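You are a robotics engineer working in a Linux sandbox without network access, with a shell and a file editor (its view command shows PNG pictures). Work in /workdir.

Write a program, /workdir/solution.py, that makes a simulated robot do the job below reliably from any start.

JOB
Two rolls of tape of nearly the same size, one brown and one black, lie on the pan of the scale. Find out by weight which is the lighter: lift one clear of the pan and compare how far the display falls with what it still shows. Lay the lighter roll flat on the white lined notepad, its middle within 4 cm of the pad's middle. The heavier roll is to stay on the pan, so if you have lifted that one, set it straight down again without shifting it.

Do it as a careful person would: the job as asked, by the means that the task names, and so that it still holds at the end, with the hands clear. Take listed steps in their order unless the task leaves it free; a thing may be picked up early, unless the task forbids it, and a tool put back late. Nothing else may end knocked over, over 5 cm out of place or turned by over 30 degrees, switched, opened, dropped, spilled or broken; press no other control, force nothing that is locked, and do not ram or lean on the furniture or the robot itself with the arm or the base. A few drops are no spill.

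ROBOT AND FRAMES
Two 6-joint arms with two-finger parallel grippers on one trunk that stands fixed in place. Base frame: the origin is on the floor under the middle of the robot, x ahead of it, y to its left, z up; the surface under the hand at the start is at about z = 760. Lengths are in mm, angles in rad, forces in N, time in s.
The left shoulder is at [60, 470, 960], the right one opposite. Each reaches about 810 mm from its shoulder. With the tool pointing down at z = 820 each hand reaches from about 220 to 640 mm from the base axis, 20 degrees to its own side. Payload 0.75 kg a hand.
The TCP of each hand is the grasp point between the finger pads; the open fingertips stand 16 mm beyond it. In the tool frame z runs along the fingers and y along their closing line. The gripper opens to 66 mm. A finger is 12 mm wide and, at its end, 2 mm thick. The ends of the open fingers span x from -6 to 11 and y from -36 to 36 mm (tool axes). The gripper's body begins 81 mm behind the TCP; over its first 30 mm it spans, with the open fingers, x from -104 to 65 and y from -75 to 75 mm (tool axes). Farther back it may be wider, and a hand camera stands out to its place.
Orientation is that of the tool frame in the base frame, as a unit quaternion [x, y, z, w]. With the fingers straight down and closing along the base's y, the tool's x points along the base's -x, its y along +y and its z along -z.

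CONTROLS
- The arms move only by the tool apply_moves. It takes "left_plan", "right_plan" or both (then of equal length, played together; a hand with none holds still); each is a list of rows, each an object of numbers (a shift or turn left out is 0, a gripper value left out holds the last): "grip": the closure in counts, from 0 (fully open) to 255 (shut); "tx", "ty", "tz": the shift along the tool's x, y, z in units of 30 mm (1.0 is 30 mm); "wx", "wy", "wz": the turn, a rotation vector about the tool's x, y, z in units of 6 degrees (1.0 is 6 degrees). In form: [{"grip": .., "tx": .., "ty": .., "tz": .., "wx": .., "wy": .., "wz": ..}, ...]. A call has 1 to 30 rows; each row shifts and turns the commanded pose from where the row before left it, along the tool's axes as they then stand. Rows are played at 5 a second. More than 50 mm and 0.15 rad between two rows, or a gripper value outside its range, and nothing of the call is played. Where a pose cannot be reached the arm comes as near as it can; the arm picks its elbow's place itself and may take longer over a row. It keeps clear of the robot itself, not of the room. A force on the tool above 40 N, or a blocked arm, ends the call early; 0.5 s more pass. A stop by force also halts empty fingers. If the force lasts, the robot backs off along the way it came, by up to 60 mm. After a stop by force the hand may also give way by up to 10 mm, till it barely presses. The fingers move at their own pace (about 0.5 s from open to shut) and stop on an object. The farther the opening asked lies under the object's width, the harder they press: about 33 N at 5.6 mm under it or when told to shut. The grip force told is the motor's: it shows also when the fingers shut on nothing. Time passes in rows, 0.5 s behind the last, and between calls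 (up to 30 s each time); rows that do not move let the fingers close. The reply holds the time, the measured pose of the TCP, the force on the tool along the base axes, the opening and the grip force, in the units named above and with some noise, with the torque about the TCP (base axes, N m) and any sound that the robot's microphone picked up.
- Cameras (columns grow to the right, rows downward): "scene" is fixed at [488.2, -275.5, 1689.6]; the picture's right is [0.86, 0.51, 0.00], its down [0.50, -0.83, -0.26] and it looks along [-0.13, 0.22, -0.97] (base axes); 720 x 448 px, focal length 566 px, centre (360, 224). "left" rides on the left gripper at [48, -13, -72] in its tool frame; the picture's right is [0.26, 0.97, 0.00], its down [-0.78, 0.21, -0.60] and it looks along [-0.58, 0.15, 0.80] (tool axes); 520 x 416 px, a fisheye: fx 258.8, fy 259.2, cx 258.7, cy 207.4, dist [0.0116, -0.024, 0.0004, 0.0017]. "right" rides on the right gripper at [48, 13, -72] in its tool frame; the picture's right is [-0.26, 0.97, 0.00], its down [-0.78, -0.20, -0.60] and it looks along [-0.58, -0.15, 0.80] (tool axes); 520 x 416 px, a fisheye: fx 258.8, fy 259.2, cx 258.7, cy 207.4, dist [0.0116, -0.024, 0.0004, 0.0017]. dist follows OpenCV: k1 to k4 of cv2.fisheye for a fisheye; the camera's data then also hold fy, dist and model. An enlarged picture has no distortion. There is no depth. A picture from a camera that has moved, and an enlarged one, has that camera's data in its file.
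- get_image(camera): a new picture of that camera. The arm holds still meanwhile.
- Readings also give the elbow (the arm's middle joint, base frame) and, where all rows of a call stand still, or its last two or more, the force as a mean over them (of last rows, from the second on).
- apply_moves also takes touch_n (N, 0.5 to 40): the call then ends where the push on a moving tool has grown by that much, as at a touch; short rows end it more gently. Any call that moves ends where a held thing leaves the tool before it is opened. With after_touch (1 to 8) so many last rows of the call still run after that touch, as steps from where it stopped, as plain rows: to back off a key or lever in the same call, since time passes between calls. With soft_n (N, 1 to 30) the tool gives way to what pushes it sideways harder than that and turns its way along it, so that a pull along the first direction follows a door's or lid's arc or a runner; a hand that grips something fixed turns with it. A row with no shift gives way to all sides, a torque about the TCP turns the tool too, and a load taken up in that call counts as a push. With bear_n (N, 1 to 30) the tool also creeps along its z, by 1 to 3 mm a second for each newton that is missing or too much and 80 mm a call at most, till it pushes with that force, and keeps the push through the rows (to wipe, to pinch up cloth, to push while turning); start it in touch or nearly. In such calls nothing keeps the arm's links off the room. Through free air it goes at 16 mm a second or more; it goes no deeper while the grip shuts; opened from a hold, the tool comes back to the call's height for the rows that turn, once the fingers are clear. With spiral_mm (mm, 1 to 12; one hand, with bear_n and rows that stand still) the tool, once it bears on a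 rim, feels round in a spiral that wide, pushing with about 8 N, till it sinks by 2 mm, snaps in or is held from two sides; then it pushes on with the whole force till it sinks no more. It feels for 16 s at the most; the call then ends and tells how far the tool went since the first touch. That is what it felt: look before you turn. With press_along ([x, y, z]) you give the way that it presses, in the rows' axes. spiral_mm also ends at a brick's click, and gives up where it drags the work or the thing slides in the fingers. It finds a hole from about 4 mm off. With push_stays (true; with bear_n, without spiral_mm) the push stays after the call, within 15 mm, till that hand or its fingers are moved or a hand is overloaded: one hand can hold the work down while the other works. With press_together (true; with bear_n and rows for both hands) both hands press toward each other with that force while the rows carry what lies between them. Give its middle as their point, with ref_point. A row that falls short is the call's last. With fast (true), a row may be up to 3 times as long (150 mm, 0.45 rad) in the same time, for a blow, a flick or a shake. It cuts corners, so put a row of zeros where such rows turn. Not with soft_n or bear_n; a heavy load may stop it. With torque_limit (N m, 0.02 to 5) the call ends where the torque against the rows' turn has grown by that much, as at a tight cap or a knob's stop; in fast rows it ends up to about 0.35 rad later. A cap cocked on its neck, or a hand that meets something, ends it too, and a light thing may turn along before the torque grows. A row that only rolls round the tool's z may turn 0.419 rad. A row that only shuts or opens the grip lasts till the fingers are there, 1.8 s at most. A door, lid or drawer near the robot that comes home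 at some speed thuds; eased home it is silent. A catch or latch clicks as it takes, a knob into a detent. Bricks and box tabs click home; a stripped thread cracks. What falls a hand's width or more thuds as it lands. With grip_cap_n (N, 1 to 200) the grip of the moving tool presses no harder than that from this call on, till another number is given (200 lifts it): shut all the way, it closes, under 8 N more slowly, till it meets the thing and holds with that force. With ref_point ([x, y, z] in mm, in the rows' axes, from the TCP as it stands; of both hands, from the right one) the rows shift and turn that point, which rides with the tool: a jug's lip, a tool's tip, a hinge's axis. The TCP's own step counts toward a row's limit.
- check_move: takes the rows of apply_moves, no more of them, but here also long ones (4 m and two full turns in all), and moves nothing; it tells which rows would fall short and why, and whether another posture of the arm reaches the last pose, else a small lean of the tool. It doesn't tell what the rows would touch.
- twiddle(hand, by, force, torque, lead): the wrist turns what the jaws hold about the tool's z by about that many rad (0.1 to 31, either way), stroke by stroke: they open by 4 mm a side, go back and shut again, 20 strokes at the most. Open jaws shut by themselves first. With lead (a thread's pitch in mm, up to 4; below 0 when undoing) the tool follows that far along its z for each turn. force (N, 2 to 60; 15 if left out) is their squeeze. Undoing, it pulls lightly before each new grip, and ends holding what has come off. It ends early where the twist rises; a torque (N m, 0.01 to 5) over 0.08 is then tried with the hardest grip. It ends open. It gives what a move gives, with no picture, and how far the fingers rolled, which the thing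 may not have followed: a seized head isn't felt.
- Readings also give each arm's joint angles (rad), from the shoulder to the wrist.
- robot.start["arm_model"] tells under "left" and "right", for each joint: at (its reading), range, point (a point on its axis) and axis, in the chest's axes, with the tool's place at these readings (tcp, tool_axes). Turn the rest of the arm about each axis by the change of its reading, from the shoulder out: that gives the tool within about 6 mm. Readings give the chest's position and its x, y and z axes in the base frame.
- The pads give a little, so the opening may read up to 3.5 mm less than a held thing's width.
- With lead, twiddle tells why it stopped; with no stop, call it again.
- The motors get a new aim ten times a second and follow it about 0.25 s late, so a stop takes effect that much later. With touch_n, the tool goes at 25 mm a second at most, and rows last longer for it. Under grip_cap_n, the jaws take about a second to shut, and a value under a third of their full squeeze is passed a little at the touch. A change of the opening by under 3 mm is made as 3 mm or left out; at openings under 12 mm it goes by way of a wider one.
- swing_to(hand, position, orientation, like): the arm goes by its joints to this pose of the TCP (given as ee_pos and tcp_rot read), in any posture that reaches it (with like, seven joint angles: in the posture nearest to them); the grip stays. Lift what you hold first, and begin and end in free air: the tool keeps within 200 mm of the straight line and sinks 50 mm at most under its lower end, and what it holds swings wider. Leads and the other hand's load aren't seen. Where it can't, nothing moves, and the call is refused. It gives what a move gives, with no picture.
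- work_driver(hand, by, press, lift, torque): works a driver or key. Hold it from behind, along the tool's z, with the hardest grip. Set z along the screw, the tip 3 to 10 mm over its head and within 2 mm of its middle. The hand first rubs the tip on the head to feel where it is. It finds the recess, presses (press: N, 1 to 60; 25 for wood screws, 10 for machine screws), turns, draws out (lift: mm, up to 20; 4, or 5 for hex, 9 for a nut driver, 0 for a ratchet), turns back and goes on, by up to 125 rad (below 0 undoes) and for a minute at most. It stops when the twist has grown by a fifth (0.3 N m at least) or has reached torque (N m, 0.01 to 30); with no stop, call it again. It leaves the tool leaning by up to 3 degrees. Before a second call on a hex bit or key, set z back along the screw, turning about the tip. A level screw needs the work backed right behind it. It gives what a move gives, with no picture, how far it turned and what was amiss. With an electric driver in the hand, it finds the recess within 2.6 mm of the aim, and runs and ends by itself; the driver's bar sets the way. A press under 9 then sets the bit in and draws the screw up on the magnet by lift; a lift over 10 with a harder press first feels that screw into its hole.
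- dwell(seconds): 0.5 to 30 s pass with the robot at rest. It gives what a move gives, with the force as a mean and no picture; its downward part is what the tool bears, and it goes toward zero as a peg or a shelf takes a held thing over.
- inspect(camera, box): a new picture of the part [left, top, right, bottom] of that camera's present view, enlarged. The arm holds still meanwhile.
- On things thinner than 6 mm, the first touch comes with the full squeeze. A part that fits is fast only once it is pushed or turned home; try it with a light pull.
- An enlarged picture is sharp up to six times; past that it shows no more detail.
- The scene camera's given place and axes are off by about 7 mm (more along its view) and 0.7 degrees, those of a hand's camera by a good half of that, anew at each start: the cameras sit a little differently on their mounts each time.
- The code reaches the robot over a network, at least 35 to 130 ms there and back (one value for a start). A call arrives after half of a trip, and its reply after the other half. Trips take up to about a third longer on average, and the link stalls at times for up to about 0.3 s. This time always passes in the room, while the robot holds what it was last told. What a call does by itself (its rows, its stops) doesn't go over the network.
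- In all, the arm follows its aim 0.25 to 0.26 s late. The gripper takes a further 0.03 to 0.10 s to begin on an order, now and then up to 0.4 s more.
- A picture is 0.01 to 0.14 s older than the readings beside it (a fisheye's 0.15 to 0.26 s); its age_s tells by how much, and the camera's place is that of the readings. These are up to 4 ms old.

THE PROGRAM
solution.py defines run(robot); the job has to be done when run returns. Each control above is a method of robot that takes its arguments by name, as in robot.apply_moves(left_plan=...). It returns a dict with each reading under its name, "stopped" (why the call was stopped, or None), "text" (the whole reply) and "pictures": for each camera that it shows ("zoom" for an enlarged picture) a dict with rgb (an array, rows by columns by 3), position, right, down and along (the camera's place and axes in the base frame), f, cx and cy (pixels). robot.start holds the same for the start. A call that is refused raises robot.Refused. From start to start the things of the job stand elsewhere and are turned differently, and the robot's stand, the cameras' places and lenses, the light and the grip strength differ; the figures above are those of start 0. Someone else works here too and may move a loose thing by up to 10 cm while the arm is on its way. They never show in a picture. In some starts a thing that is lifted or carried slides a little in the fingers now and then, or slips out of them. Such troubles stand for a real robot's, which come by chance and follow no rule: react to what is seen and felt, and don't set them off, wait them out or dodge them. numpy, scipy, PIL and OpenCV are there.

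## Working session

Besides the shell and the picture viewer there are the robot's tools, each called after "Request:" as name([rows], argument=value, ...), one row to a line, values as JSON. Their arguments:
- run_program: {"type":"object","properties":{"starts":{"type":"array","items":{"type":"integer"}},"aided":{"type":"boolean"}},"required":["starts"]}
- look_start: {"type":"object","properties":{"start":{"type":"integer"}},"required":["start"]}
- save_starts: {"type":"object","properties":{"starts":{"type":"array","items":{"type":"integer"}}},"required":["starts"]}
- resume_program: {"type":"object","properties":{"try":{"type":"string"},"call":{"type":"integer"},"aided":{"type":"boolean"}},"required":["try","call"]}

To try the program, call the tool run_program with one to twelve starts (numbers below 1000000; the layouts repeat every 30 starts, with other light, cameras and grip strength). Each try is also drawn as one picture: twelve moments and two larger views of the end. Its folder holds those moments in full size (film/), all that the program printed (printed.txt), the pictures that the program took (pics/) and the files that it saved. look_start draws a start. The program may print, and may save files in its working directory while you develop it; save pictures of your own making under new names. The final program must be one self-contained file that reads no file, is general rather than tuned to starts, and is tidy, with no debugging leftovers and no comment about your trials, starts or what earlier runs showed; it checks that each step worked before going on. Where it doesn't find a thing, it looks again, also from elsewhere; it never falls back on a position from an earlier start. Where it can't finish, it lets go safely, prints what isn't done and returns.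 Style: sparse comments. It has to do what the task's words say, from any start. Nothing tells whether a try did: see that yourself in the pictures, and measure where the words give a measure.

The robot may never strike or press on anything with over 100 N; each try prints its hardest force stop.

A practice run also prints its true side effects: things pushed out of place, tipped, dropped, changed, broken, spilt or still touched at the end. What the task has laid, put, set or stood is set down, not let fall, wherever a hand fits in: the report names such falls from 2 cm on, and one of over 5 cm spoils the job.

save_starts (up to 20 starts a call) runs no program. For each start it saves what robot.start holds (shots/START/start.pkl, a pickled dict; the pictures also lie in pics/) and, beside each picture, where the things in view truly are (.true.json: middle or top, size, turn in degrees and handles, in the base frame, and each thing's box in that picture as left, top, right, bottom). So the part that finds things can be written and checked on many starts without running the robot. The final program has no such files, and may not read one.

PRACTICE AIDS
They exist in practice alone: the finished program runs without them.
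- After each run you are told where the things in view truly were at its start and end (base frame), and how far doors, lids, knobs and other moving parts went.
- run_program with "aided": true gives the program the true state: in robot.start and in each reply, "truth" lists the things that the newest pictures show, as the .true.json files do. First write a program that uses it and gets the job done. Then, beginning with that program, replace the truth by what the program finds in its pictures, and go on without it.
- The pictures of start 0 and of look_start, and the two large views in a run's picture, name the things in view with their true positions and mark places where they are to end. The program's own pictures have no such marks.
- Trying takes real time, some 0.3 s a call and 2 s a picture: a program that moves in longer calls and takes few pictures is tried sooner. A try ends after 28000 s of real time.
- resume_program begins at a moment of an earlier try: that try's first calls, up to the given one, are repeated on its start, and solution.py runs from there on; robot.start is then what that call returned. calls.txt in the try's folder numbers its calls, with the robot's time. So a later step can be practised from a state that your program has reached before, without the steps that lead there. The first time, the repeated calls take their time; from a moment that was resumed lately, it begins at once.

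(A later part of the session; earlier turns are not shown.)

View /workdir/dev/m_scene0.png

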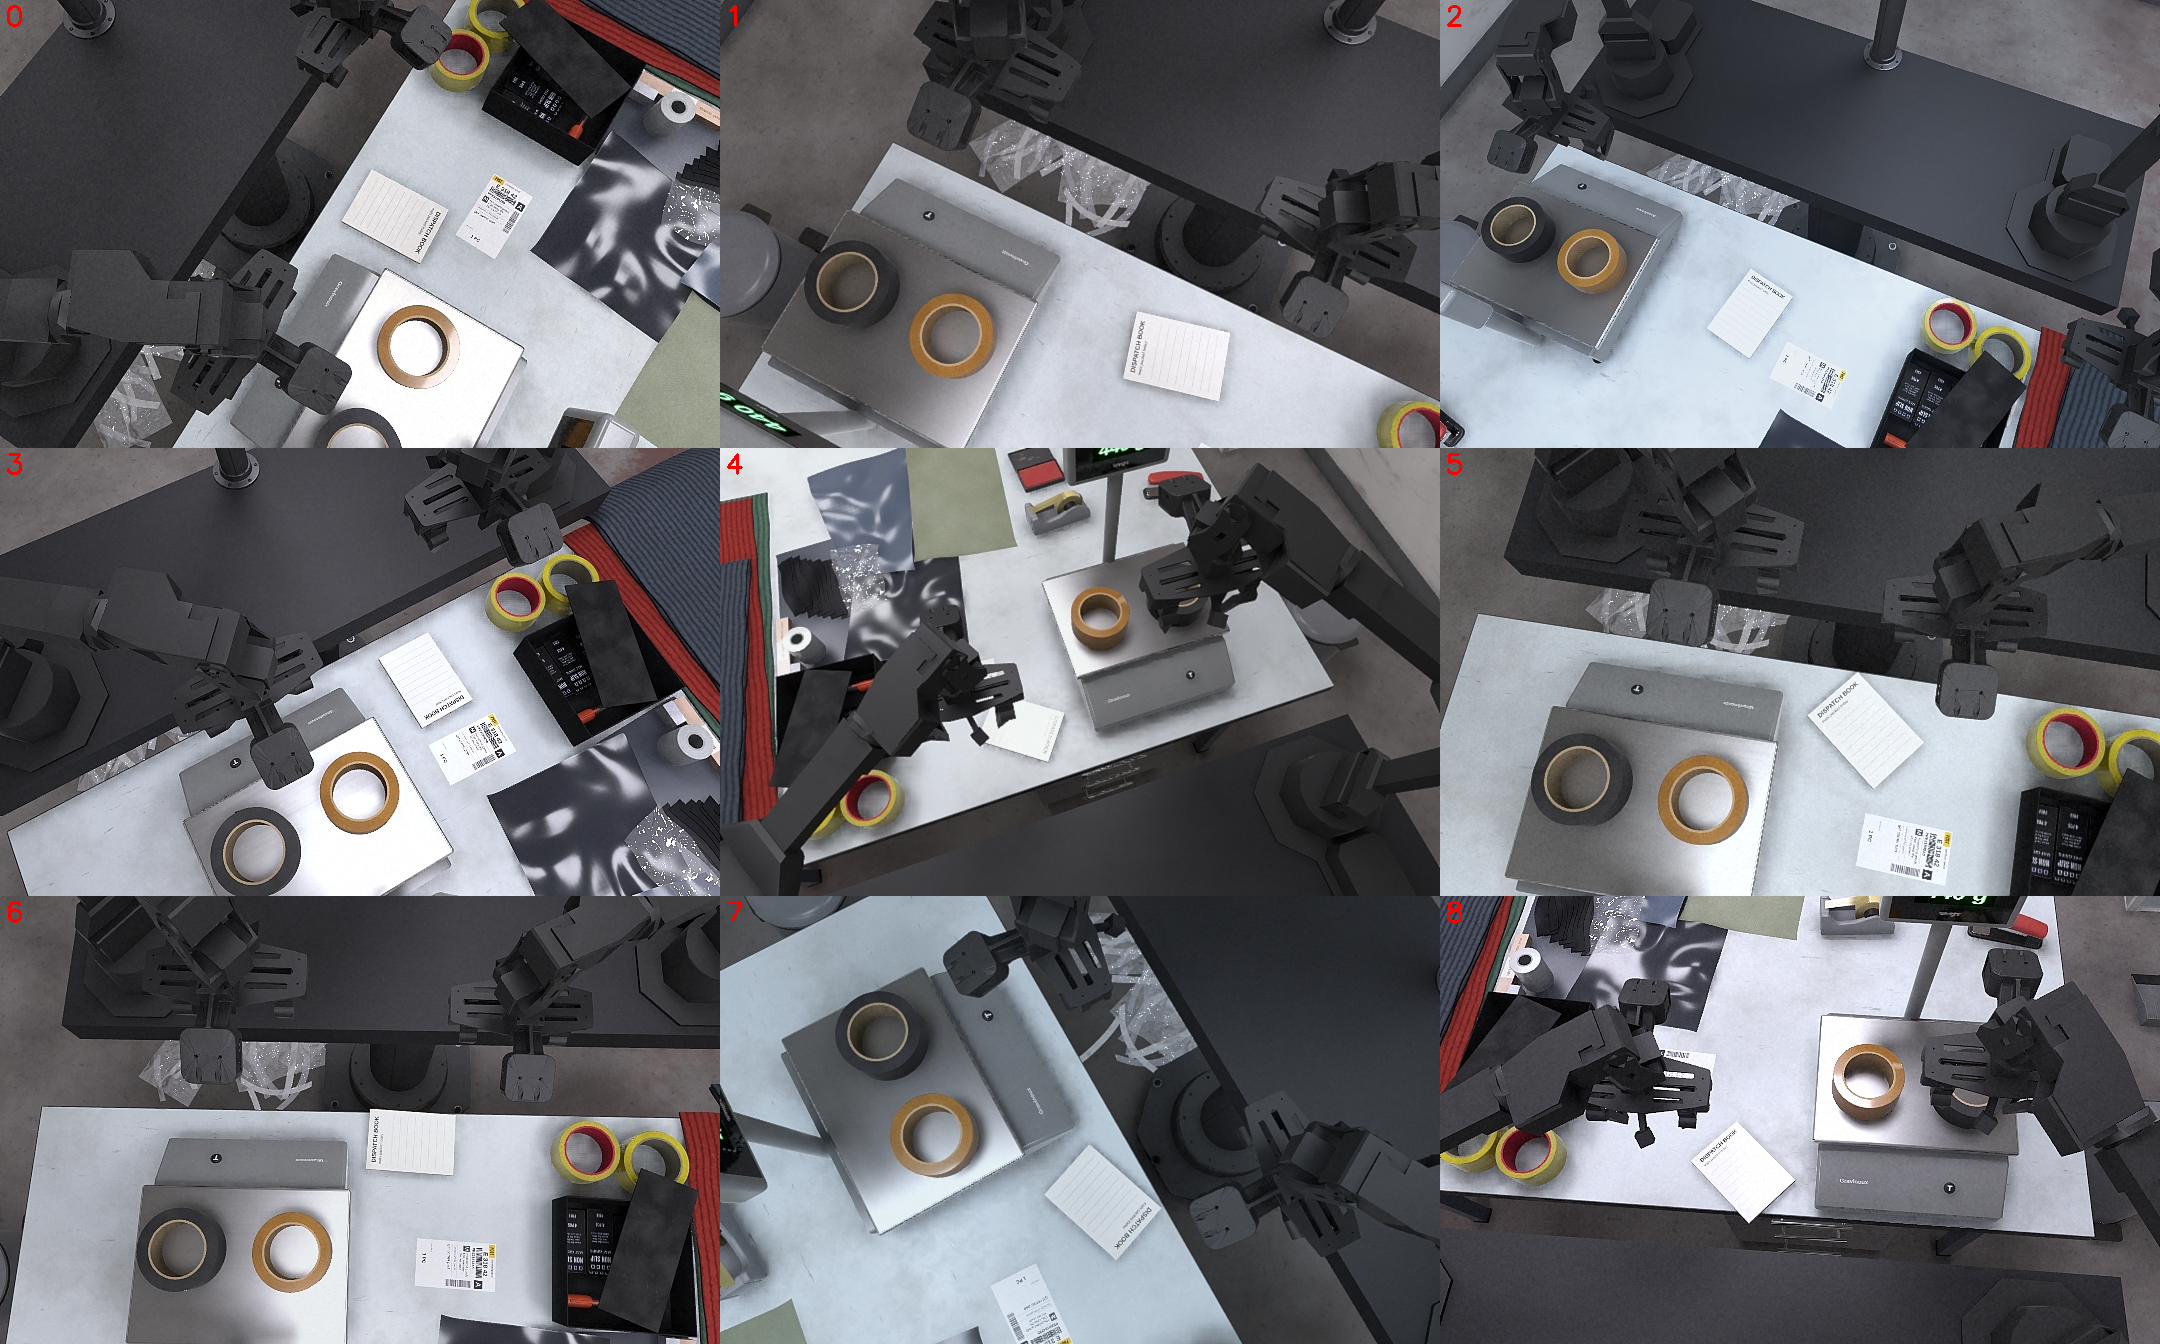

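View /workdir/dev/m_right0.png

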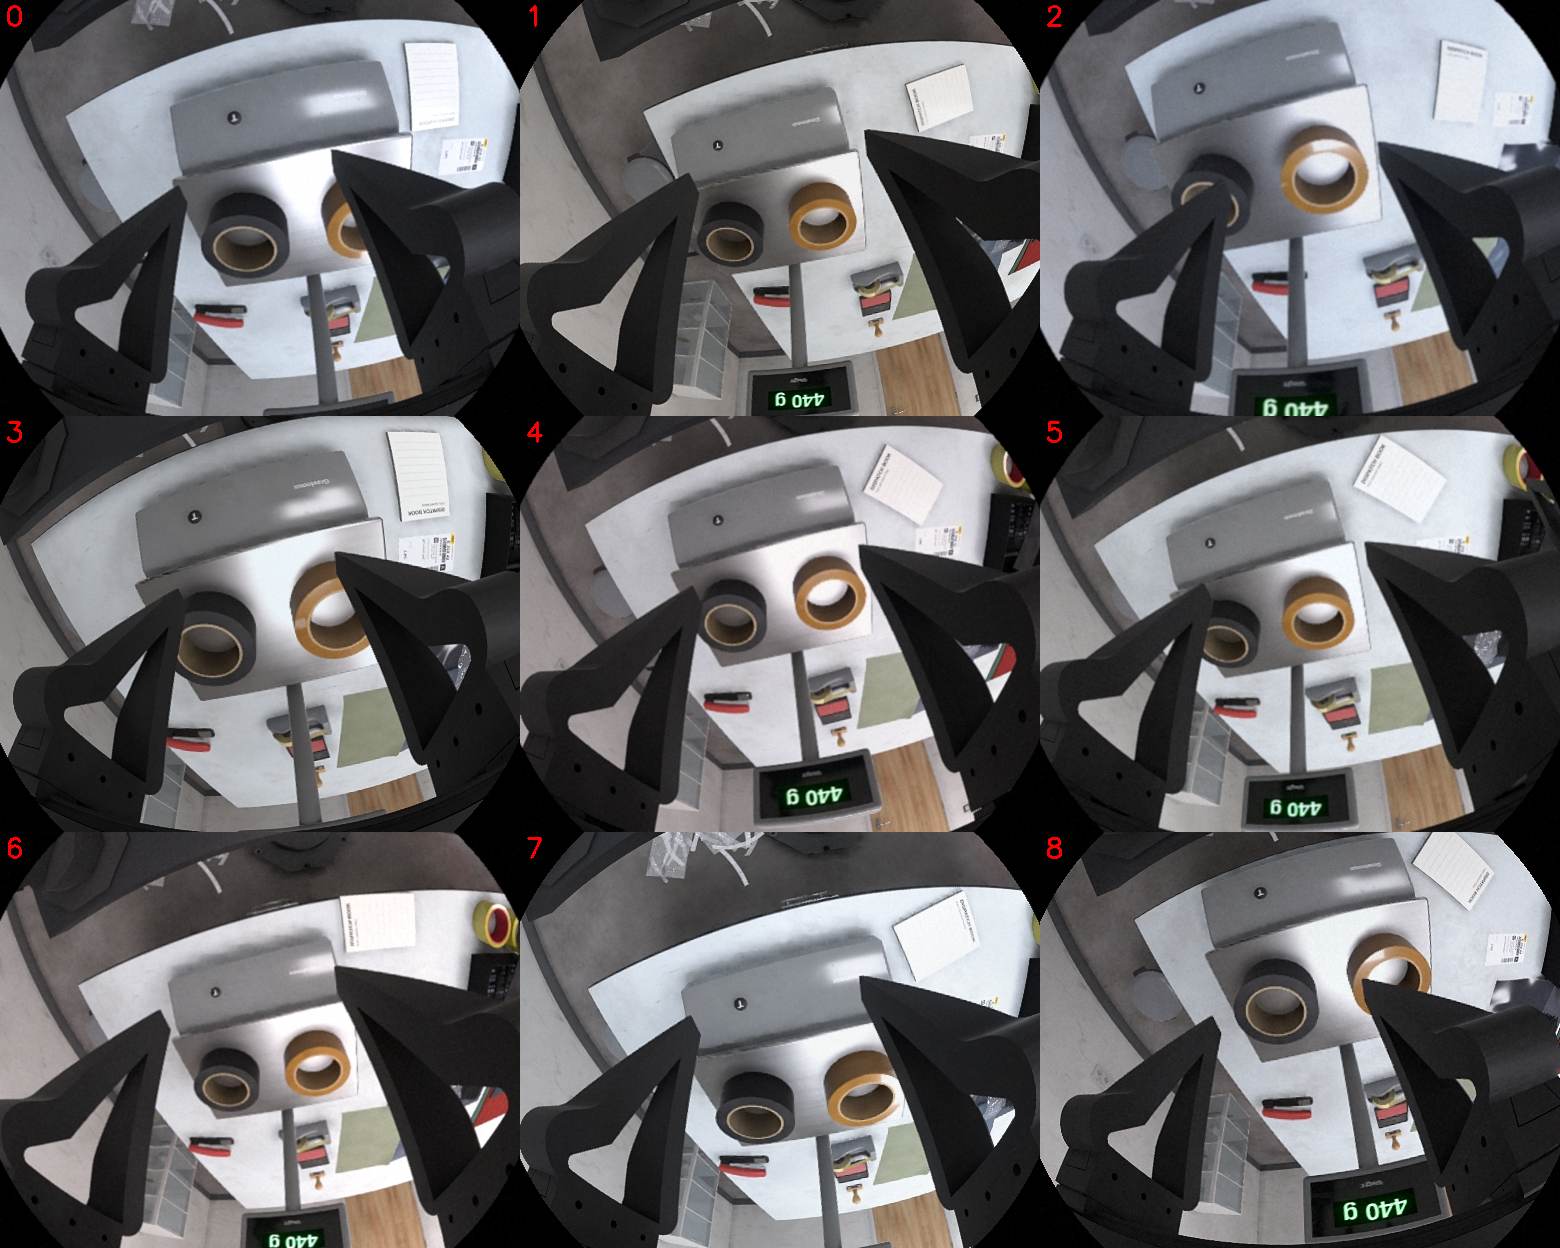

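View /workdir/dev/m_scene1.png

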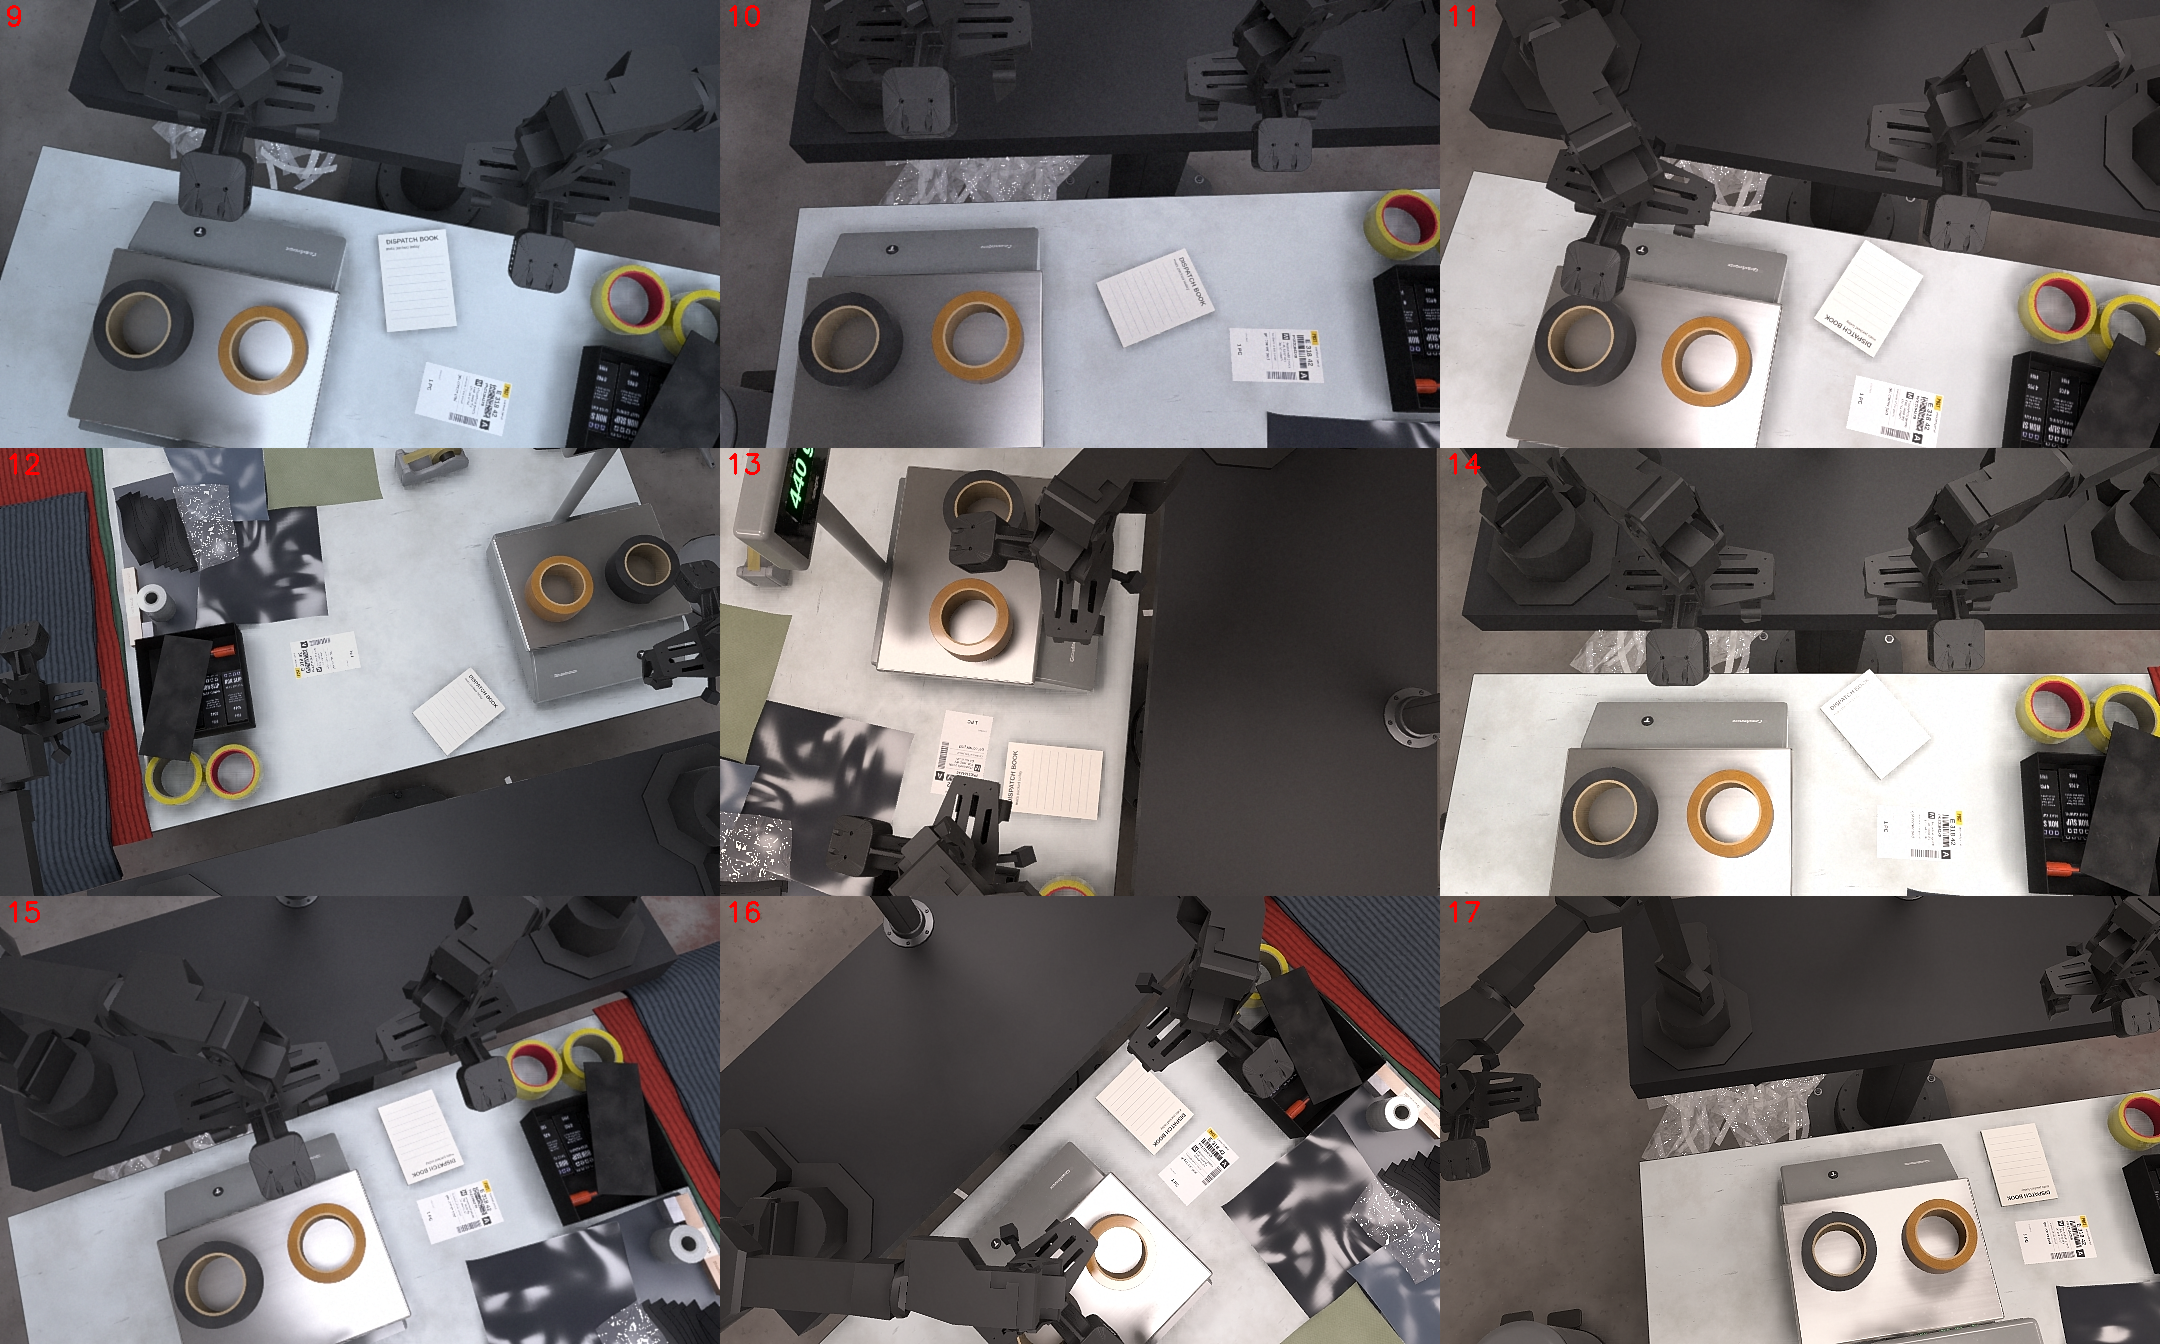

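View /workdir/dev/m_scene2.png

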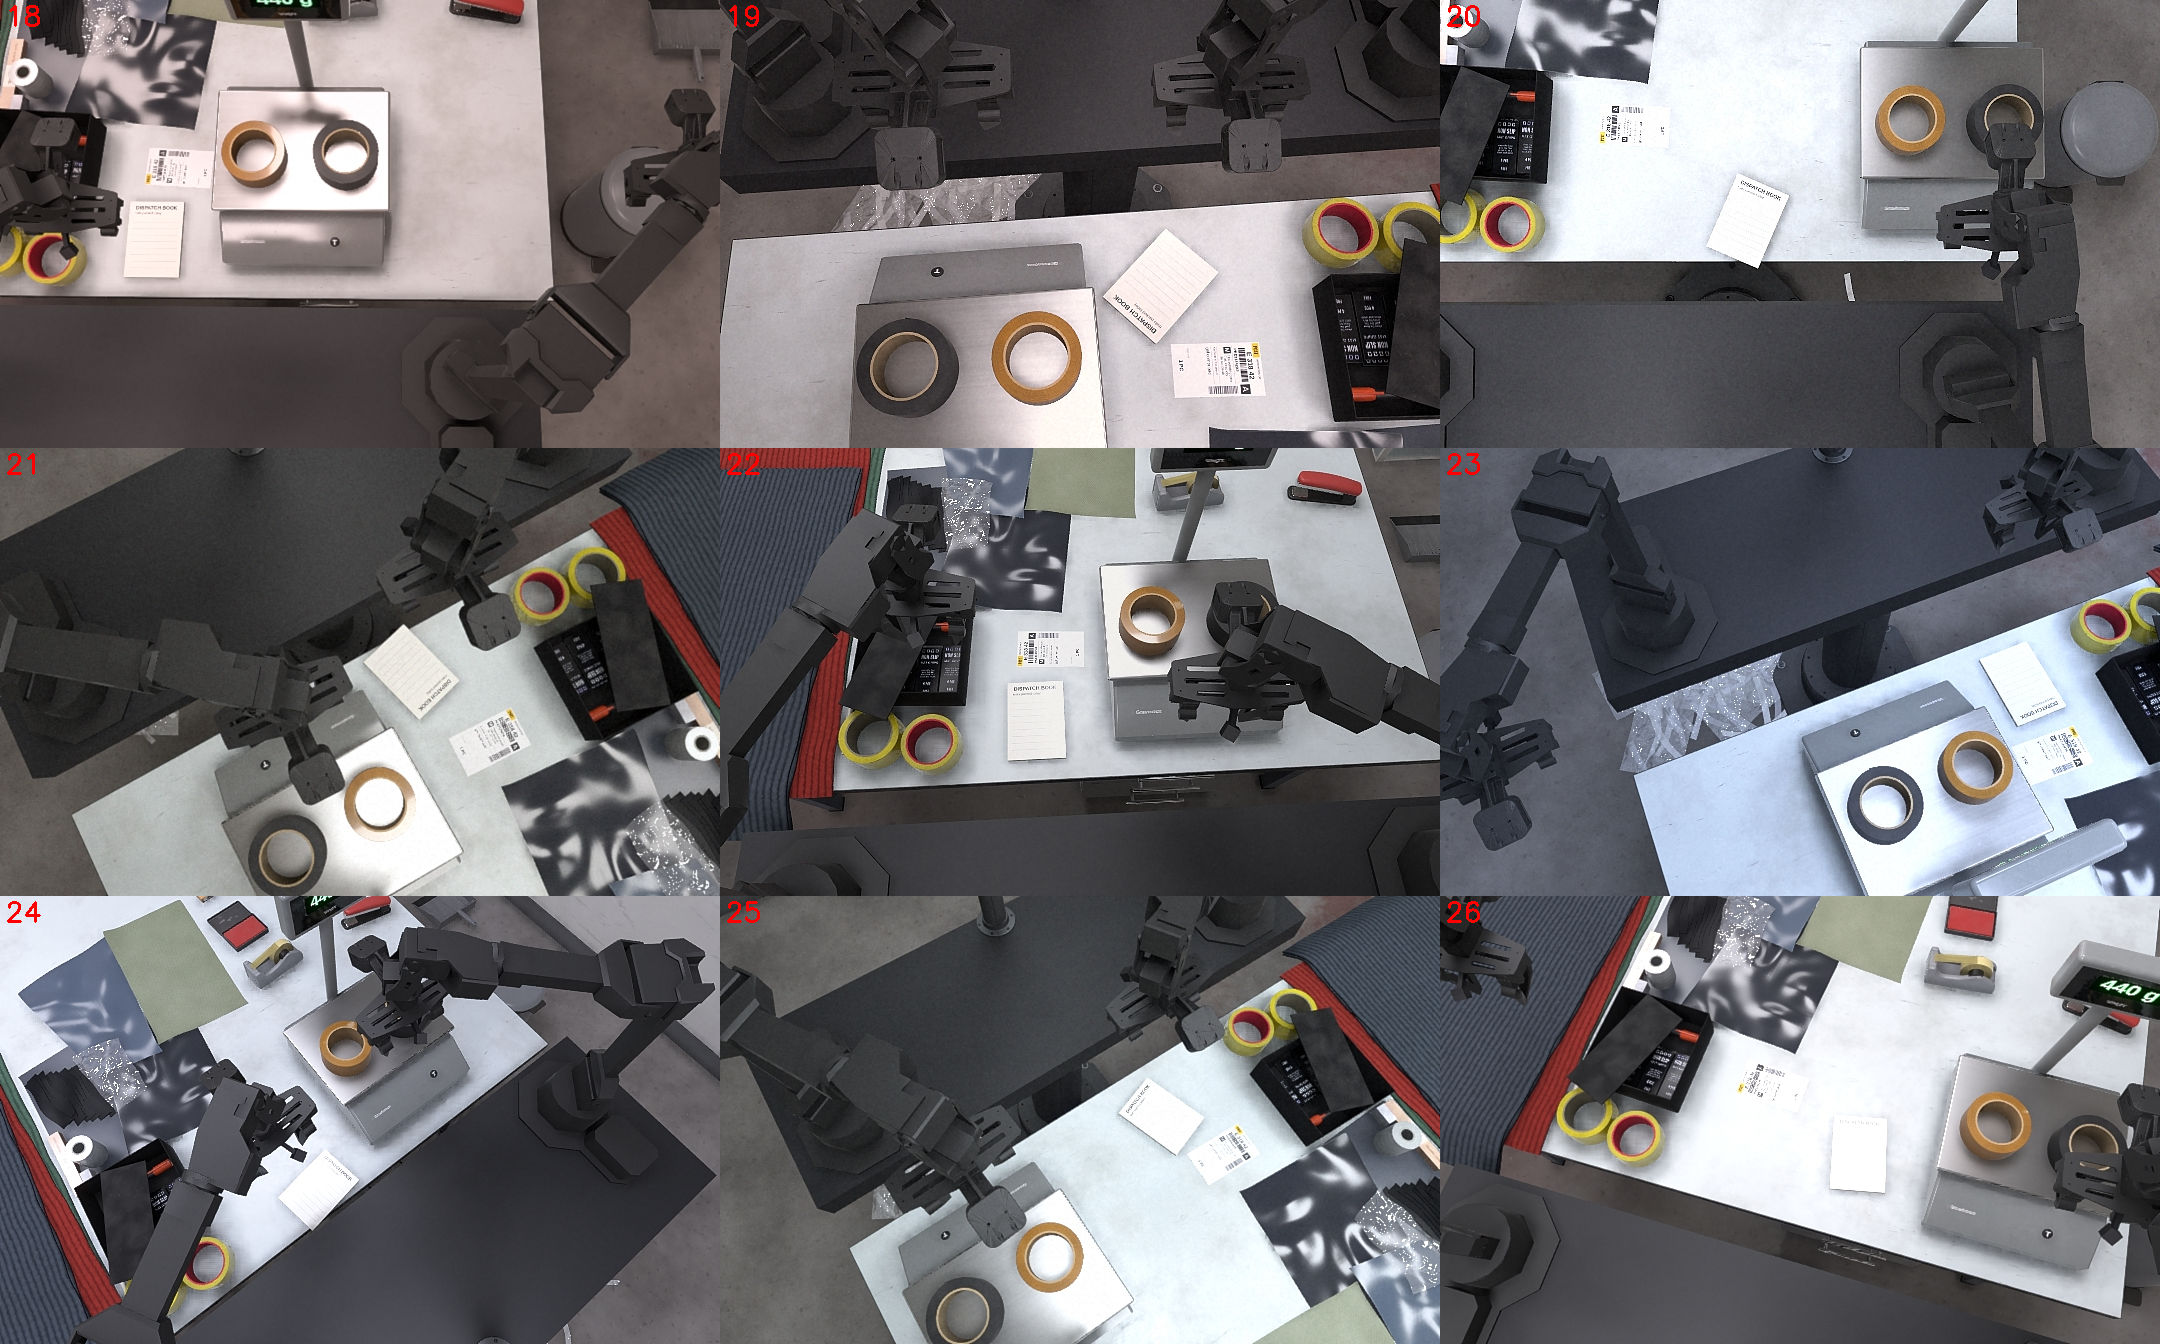

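View /workdir/dev/m_right2.png

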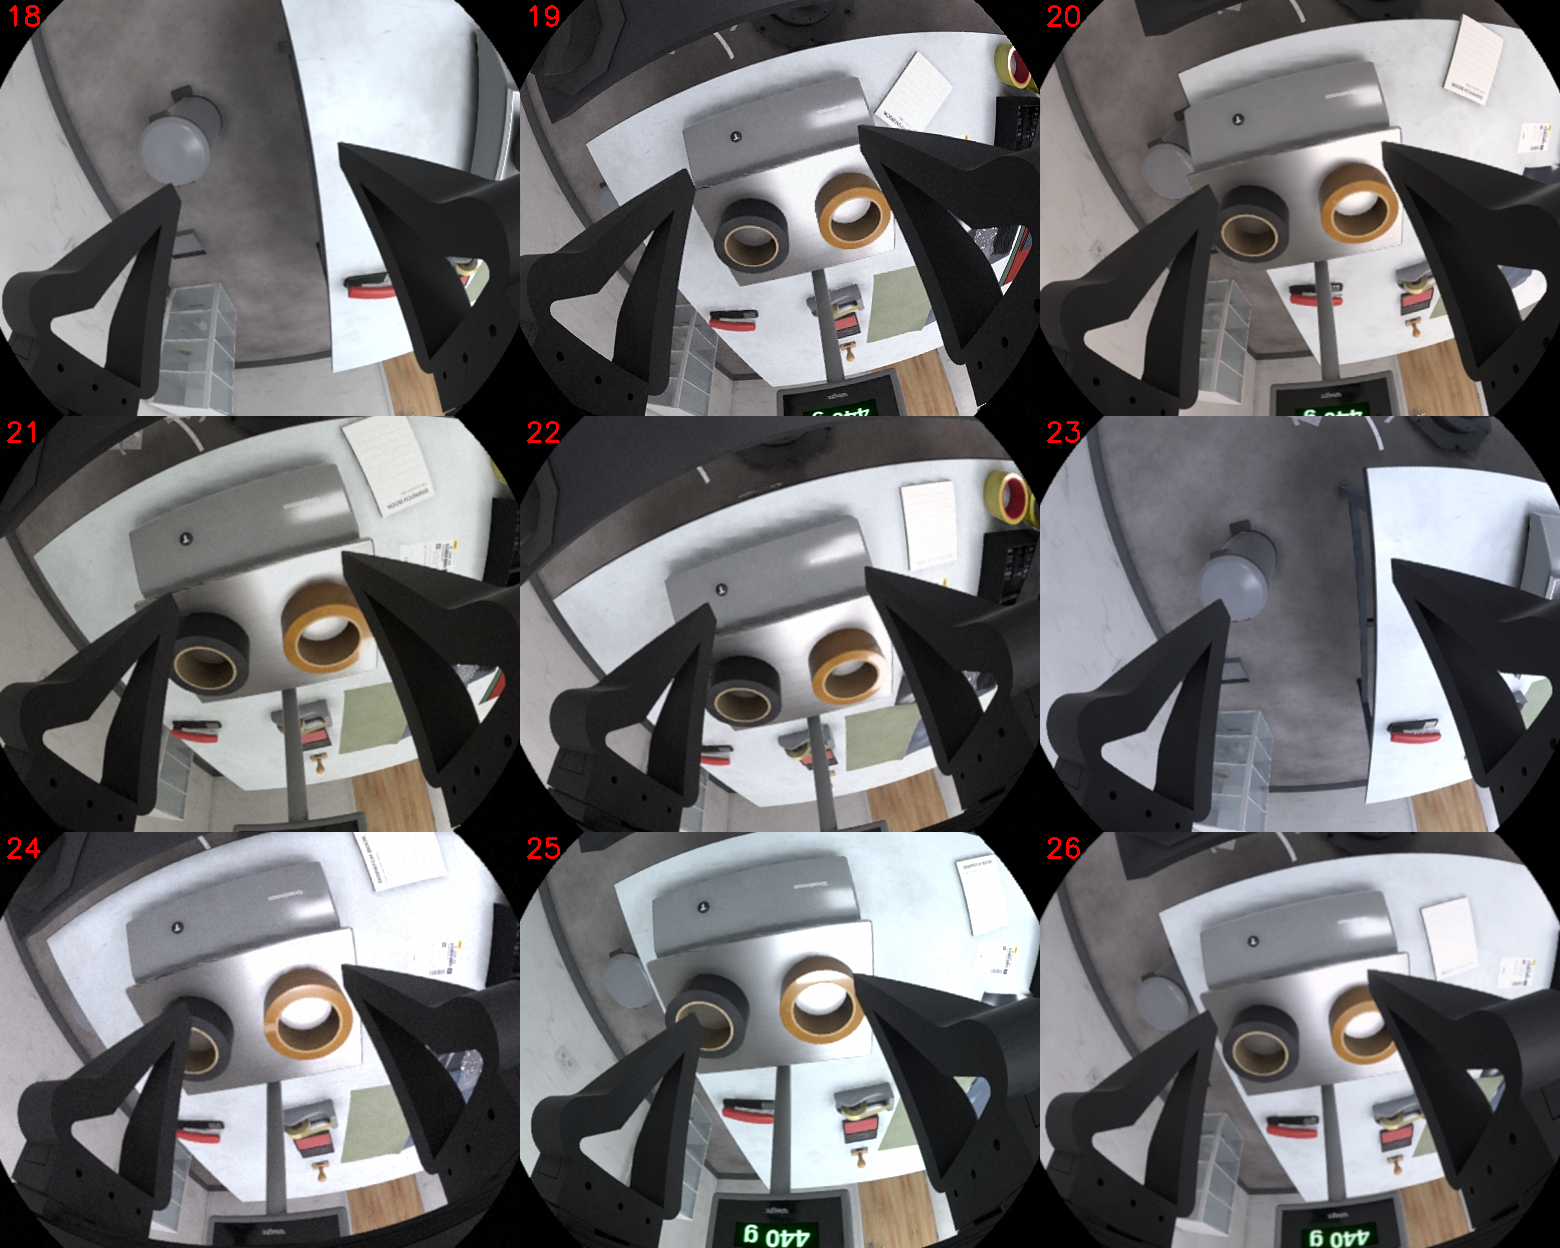

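```bash
cd /workdir; cat > dev/base0.py <<'E'
import pickle, time
import numpy as np, cv2
from scipy.spatial.transform import Rotation as Rot
np.set_printoptions(precision=1, suppress=True)

def tool_axes(yaw, lean):
    """Tool pointing down, leaning by `lean` toward the heading `yaw`."""
    return (Rot.from_euler('z', yaw) * Rot.from_euler('y', np.pi - lean)).as_matrix()

def project(pic, P):
    d = np.asarray(P, float) - pic['position']
    x, y, z = d @ pic['right'], d @ pic['down'], d @ pic['along']
    if pic.get('model') == 'fisheye':
        r = np.hypot(x, y) + 1e-9
        t = np.arctan2(r, z); k = pic['dist']
        s = t * (1 + k[0]*t**2 + k[1]*t**4 + k[2]*t**6 + k[3]*t**8) / r
    else:
        s = 1 / np.maximum(z, 1e-3)
    return np.stack([pic['cx'] + pic['f']*x*s, pic['cy'] + pic.get('fy', pic['f'])*y*s], -1)

class X:
    def __init__(s, robot):
        s.robot = robot; s.last = robot.start; s.log = []; s.truth = {}
        s.note('start', robot.start)
    def note(s, tag, r, hand='right'):
        if hand+'_ee_pos' in r: s.last = r
        for t in r.get('truth') or []:
            if isinstance(t, dict): s.truth[t['name']] = t
        s.log.append((tag, r))
        l = s.last
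        print(tag, 't', l['clock'], hand, l[hand+'_ee_pos'], l[hand+'_tcp_rot'], 'F', l[hand+'_wrist_force'], 'w', l[hand+'_gripper_width'], l[hand+'_grasp_force'], r.get('stopped'), list(r.get('pictures', {})))
        return r
    def pose(s, hand):
        return np.array(s.last[hand+'_ee_pos']), Rot.from_quat(s.last[hand+'_tcp_rot']).as_matrix()
    def move(s, hand, p=None, R=None, step=25, grip=None, tag='move', **kw):
        p0, R0 = s.pose(hand)
        p = p0 if p is None else np.array(p, float); R = R0 if R is None else R
        w = Rot.from_matrix(R0.T @ R).as_rotvec()
        n = int(min(30, max(1, np.ceil(np.linalg.norm(p-p0)/step), np.ceil(np.linalg.norm(w)/0.1))))
        rows = []
        for i in range(n):
            t = (R0 @ Rot.from_rotvec(w*i/n).as_matrix()).T @ (p-p0)/n/30
            row = dict(zip(['tx','ty','tz','wx','wy','wz'], map(float, [*t, *(np.degrees(w)/n/6)])))
            if grip is not None: row['grip'] = grip
            rows.append(row)
        r = s.note(tag, s.robot.apply_moves(**{hand+'_plan': rows}, **kw), hand)
        p1, R1 = s.pose(hand)
        print('    err', p1-p, np.degrees(Rot.from_matrix(R1 @ R.T).as_rotvec()))
        return r
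    def look(s, cam, tag=None):
        return s.note(tag or 'look_'+cam, s.robot.get_image(camera=cam))['pictures'][cam]
    def save(s):
        pickle.dump(s.log, open('log.pkl', 'wb'))
E
cat > dev/exp1.py <<'E'
def run(robot):
    x = X(robot)
    try: go(robot, x)
    finally: x.save()
def go(robot, x):
    print(type(robot.start['truth']), str(robot.start['truth'])[:300])
    S = np.array(x.truth['parcel scale']['centre']); B = np.array(x.truth['brown parcel tape']['centre']); P = np.array(x.truth['dispatch pad']['centre'])
    r = x.move('right'); print(r['text'])
    x.move('right')
    D = np.array([S[0]+150, S[1], 1135])
    C = np.array([270, S[1]+380, 1150])
    yaw = np.arctan2(D[1]-C[1], D[0]-C[0])
    x.move('left', C, tool_axes(yaw-0.2, np.radians(45)))
    x.move('left', C, tool_axes(yaw-0.2, np.radians(45)))
    pic = x.look('left'); u, v = project(pic, D)
    def disp(tag):
        r = x.note(tag, robot.inspect(camera='left', box=[int(u-50), int(v-40), int(u+50), int(v+40)]))
        return r
    r = disp('disp0'); print(r['text']); print({k: (v_ if k != 'rgb' else v_.shape) for k, v_ in r['pictures']['zoom'].items()})
    yaw = np.arctan2(B[1]+470, B[0]-60); R = tool_axes(yaw, np.radians(28))
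    G = B + R[:, 1]*46; G[2] = 900
    x.move('right', G+[0,0,140]-np.array([np.cos(yaw), np.sin(yaw), 0])*70, R, grip=70); x.look('right')
    x.move('right', G+[0,0,55], R); x.move('right', G+[0,0,55], R); x.look('right'); x.look('left'); x.look('scene')
    x.move('right', G, R, touch_n=8); x.look('right')
    x.move('right', grip=255); x.look('right'); disp('disp1')
    x.move('right', G+[0,0,30], R, step=10); x.look('right'); x.look('left'); disp('disp2'); disp('disp3')
    x.note('dwell', robot.dwell(seconds=1.5)); disp('disp4')
    x.move('right', G-[0,0,15], R, touch_n=6); disp('disp5'); x.look('right')
    x.move('right', grip=70); disp('disp6')
    x.move('right', G+[0,0,70], R); disp('disp7'); x.look('right')
E
cat dev/base0.py dev/exp1.py > solution.py
```

```text
(no output)
```

Request:
run_program(starts=[0], aided=true)

```text
start 0: the program ran to its end; ended at 23 s after 33 calls; force stops 0; side effects: none; picture: runs/004_start0/film.png
truly, at the start (base frame, mm): brown parcel tape middle [540.0, -203.0, 889.0], turned -90.0 degrees; dispatch pad middle [411.0, -22.0, 764.0], turned -89.0 degrees; parcel scale tare button middle [396.0, -343.0, 824.0], slid to -0.0 (shut 0.0, open 2.0); duct tape middle [540.0, -363.0, 889.0], turned -90.0 degrees; parcel scale middle [540.0, -283.0, 970.0], turned -90.0 degrees; amber parcel tape middle [368.0, 279.0, 782.0], turned -90.0 degrees; shipping label middle [555.0, 65.0, 761.0], its own corners [[514.0, 2.0, 761.0], [590.0, -2.0, 761.0], [596.0, 128.0, 761.0], [520.0, 132.0, 761.0]], 100% lying open; mat grip pack middle [513.0, 251.0, 776.0], turned -93.0 degrees; mat grip pack middle [511.0, 296.0, 776.0], turned -93.0 degrees; black divider board middle [522.0, 347.0,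 835.0], turned -112.0 degrees
truly, at the end (base frame, mm): brown parcel tape middle [538.0, -206.0, 889.0], turned -89.0 degrees; dispatch pad middle [411.0, -22.0, 764.0], turned -89.0 degrees; parcel scale middle [540.0, -283.0, 970.0], turned -90.0 degrees; duct tape middle [540.0, -363.0, 889.0], turned -90.0 degrees; parcel scale tare button middle [396.0, -343.0, 824.0], slid to -0.0 (shut 0.0, open 2.0); shipping label middle [555.0, 65.0, 761.0], its own corners [[514.0, 2.0, 761.0], [590.0, -2.0, 761.0], [596.0, 128.0, 761.0], [520.0, 132.0, 761.0]], 100% lying open; amber parcel tape middle [368.0, 279.0, 782.0], turned -90.0 degrees; tape dispenser middle [910.0, -250.0, 796.0], turned -85.0 degrees
truly, parts that move: parcel scale tare button slides from 0 (shut) to 2 (open) mm: -0 at the start, -0 to -0 on the way, -0 at the end; top drawer unit drawer slides from 0 (shut) to 455 (open) mm: 0 at the start, 0 to 0 on the way, 0 at the end
1.3, 6.0] w 47.9 0.0 None ['right']
move t 15.1 right [521.1, -159.5, 905.1] [-0.242, 0.938, 0.066, 0.24] F [-0.9, 0.2, 5.3] w 19.2 33.1 None []
    err [ 0.6  0.3 -0.3] [ 0.2 -0.2  0. ]
look_right t 15.1 right [521.1, -159.5, 905.1] [-0.242, 0.938, 0.066, 0.24] F [-0.9, 0.2, 5.3] w 19.2 33.1 None ['right']
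disp1 t 15.1 right [521.1, -159.5, 905.1] [-0.242, 0.938, 0.066, 0.24] F [-0.9, 0.2, 5.3] w 19.2 33.1 None ['zoom']
move t 16.5 right [514.6, -165.6, 905.1] [-0.243, 0.944, 0.055, 0.218] F [0.8, 0.4, -8.4] w 19.0 33.1 None []
    err [ -3.   -2.8 -24.9] [-1.1  1.7 -0.2]
look_right t 16.5 right [514.6, -165.6, 905.1] [-0.243, 0.944, 0.055, 0.218] F [0.8, 0.4, -8.4] w 19.0 33.1 None ['right']
look_left t 16.5 right [514.6, -165.6, 905.1] [-0.243, 0.944, 0.055, 0.218] F [0.8, 0.4, -8.4] w 19.0 33.1 None ['left']
disp2 t 16.5 right [514.6, -165.6, 905.1] [-0.243, 0.944, 0.055, 0.218] F [0.8, 0.4, -8.4] w 19.0 33.1 None ['zoom']
disp3 t 16.5 right [514.6, -165.6, 905.1] [-0.243, 0.944, 0.055, 0.218] F [0.8, 0.4, -8.4] w 19.0 33.1 None ['zoom']
dwell t 19.0 right [514.2, -165.8, 905.8] [-0.243, 0.944, 0.054, 0.217] F [1.3, -0.1, -6.9] w 18.9 33.5 None []
disp4 t 19.0 right [514.2, -165.8, 905.8] [-0.243, 0.944, 0.054, 0.217] F [1.3, -0.1, -6.9] w 18.9 33.5 None ['zoom']
move t 20.4 right [516.2, -164.5, 906.5] [-0.244, 0.942, 0.056, 0.223] F [-4.8, -3.8, -1.9] w 20.4 0.1 stopped in row 1 (right hand): the force on the tool changed by as much as was asked; the commanded pose now lies on the row's line, as far along as the tool got []
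    err [-1.4 -1.7 21.5] [-0.9  1.1 -0.1]
disp5 t 20.4 right [516.2, -164.5, 906.5] [-0.244, 0.942, 0.056, 0.223] F [-4.8, -3.8, -1.9] w 20.4 0.1 None ['zoom']
look_right t 20.4 right [516.2, -164.5, 906.5] [-0.244, 0.942, 0.056, 0.223] F [-4.8, -3.8, -1.9] w 20.4 0.1 None ['right']
move t 21.6 right [516.1, -164.5, 906.5] [-0.244, 0.942, 0.056, 0.222] F [0.5, 1.2, 0.2] w 47.8 0.0 None []
    err [-0.1  0.   0. ] [-0.   0.1  0. ]
disp6 t 21.6 right [516.1, -164.5, 906.5] [-0.244, 0.942, 0.056, 0.222] F [0.5, 1.2, 0.2] w 47.8 0.0 None ['zoom']
move t 23.0 right [515.8, -164.6, 952.6] [-0.241, 0.944, 0.055, 0.218] F [0.8, -0.5, -8.7] w 47.8 0.1 None []
    err [ -1.8  -1.8 -17.4] [-1.   1.7 -0.5]
disp7 t 23.0 right [515.8, -164.6, 952.6] [-0.241, 0.944, 0.055, 0.218] F [0.8, -0.5, -8.7] w 47.8 0.1 None ['zoom']
look_right t 23.0 right [515.8, -164.6, 952.6] [-0.241, 0.944, 0.055, 0.218] F [0.8, -0.5, -8.7] w 47.8 0.1 None ['right']
```

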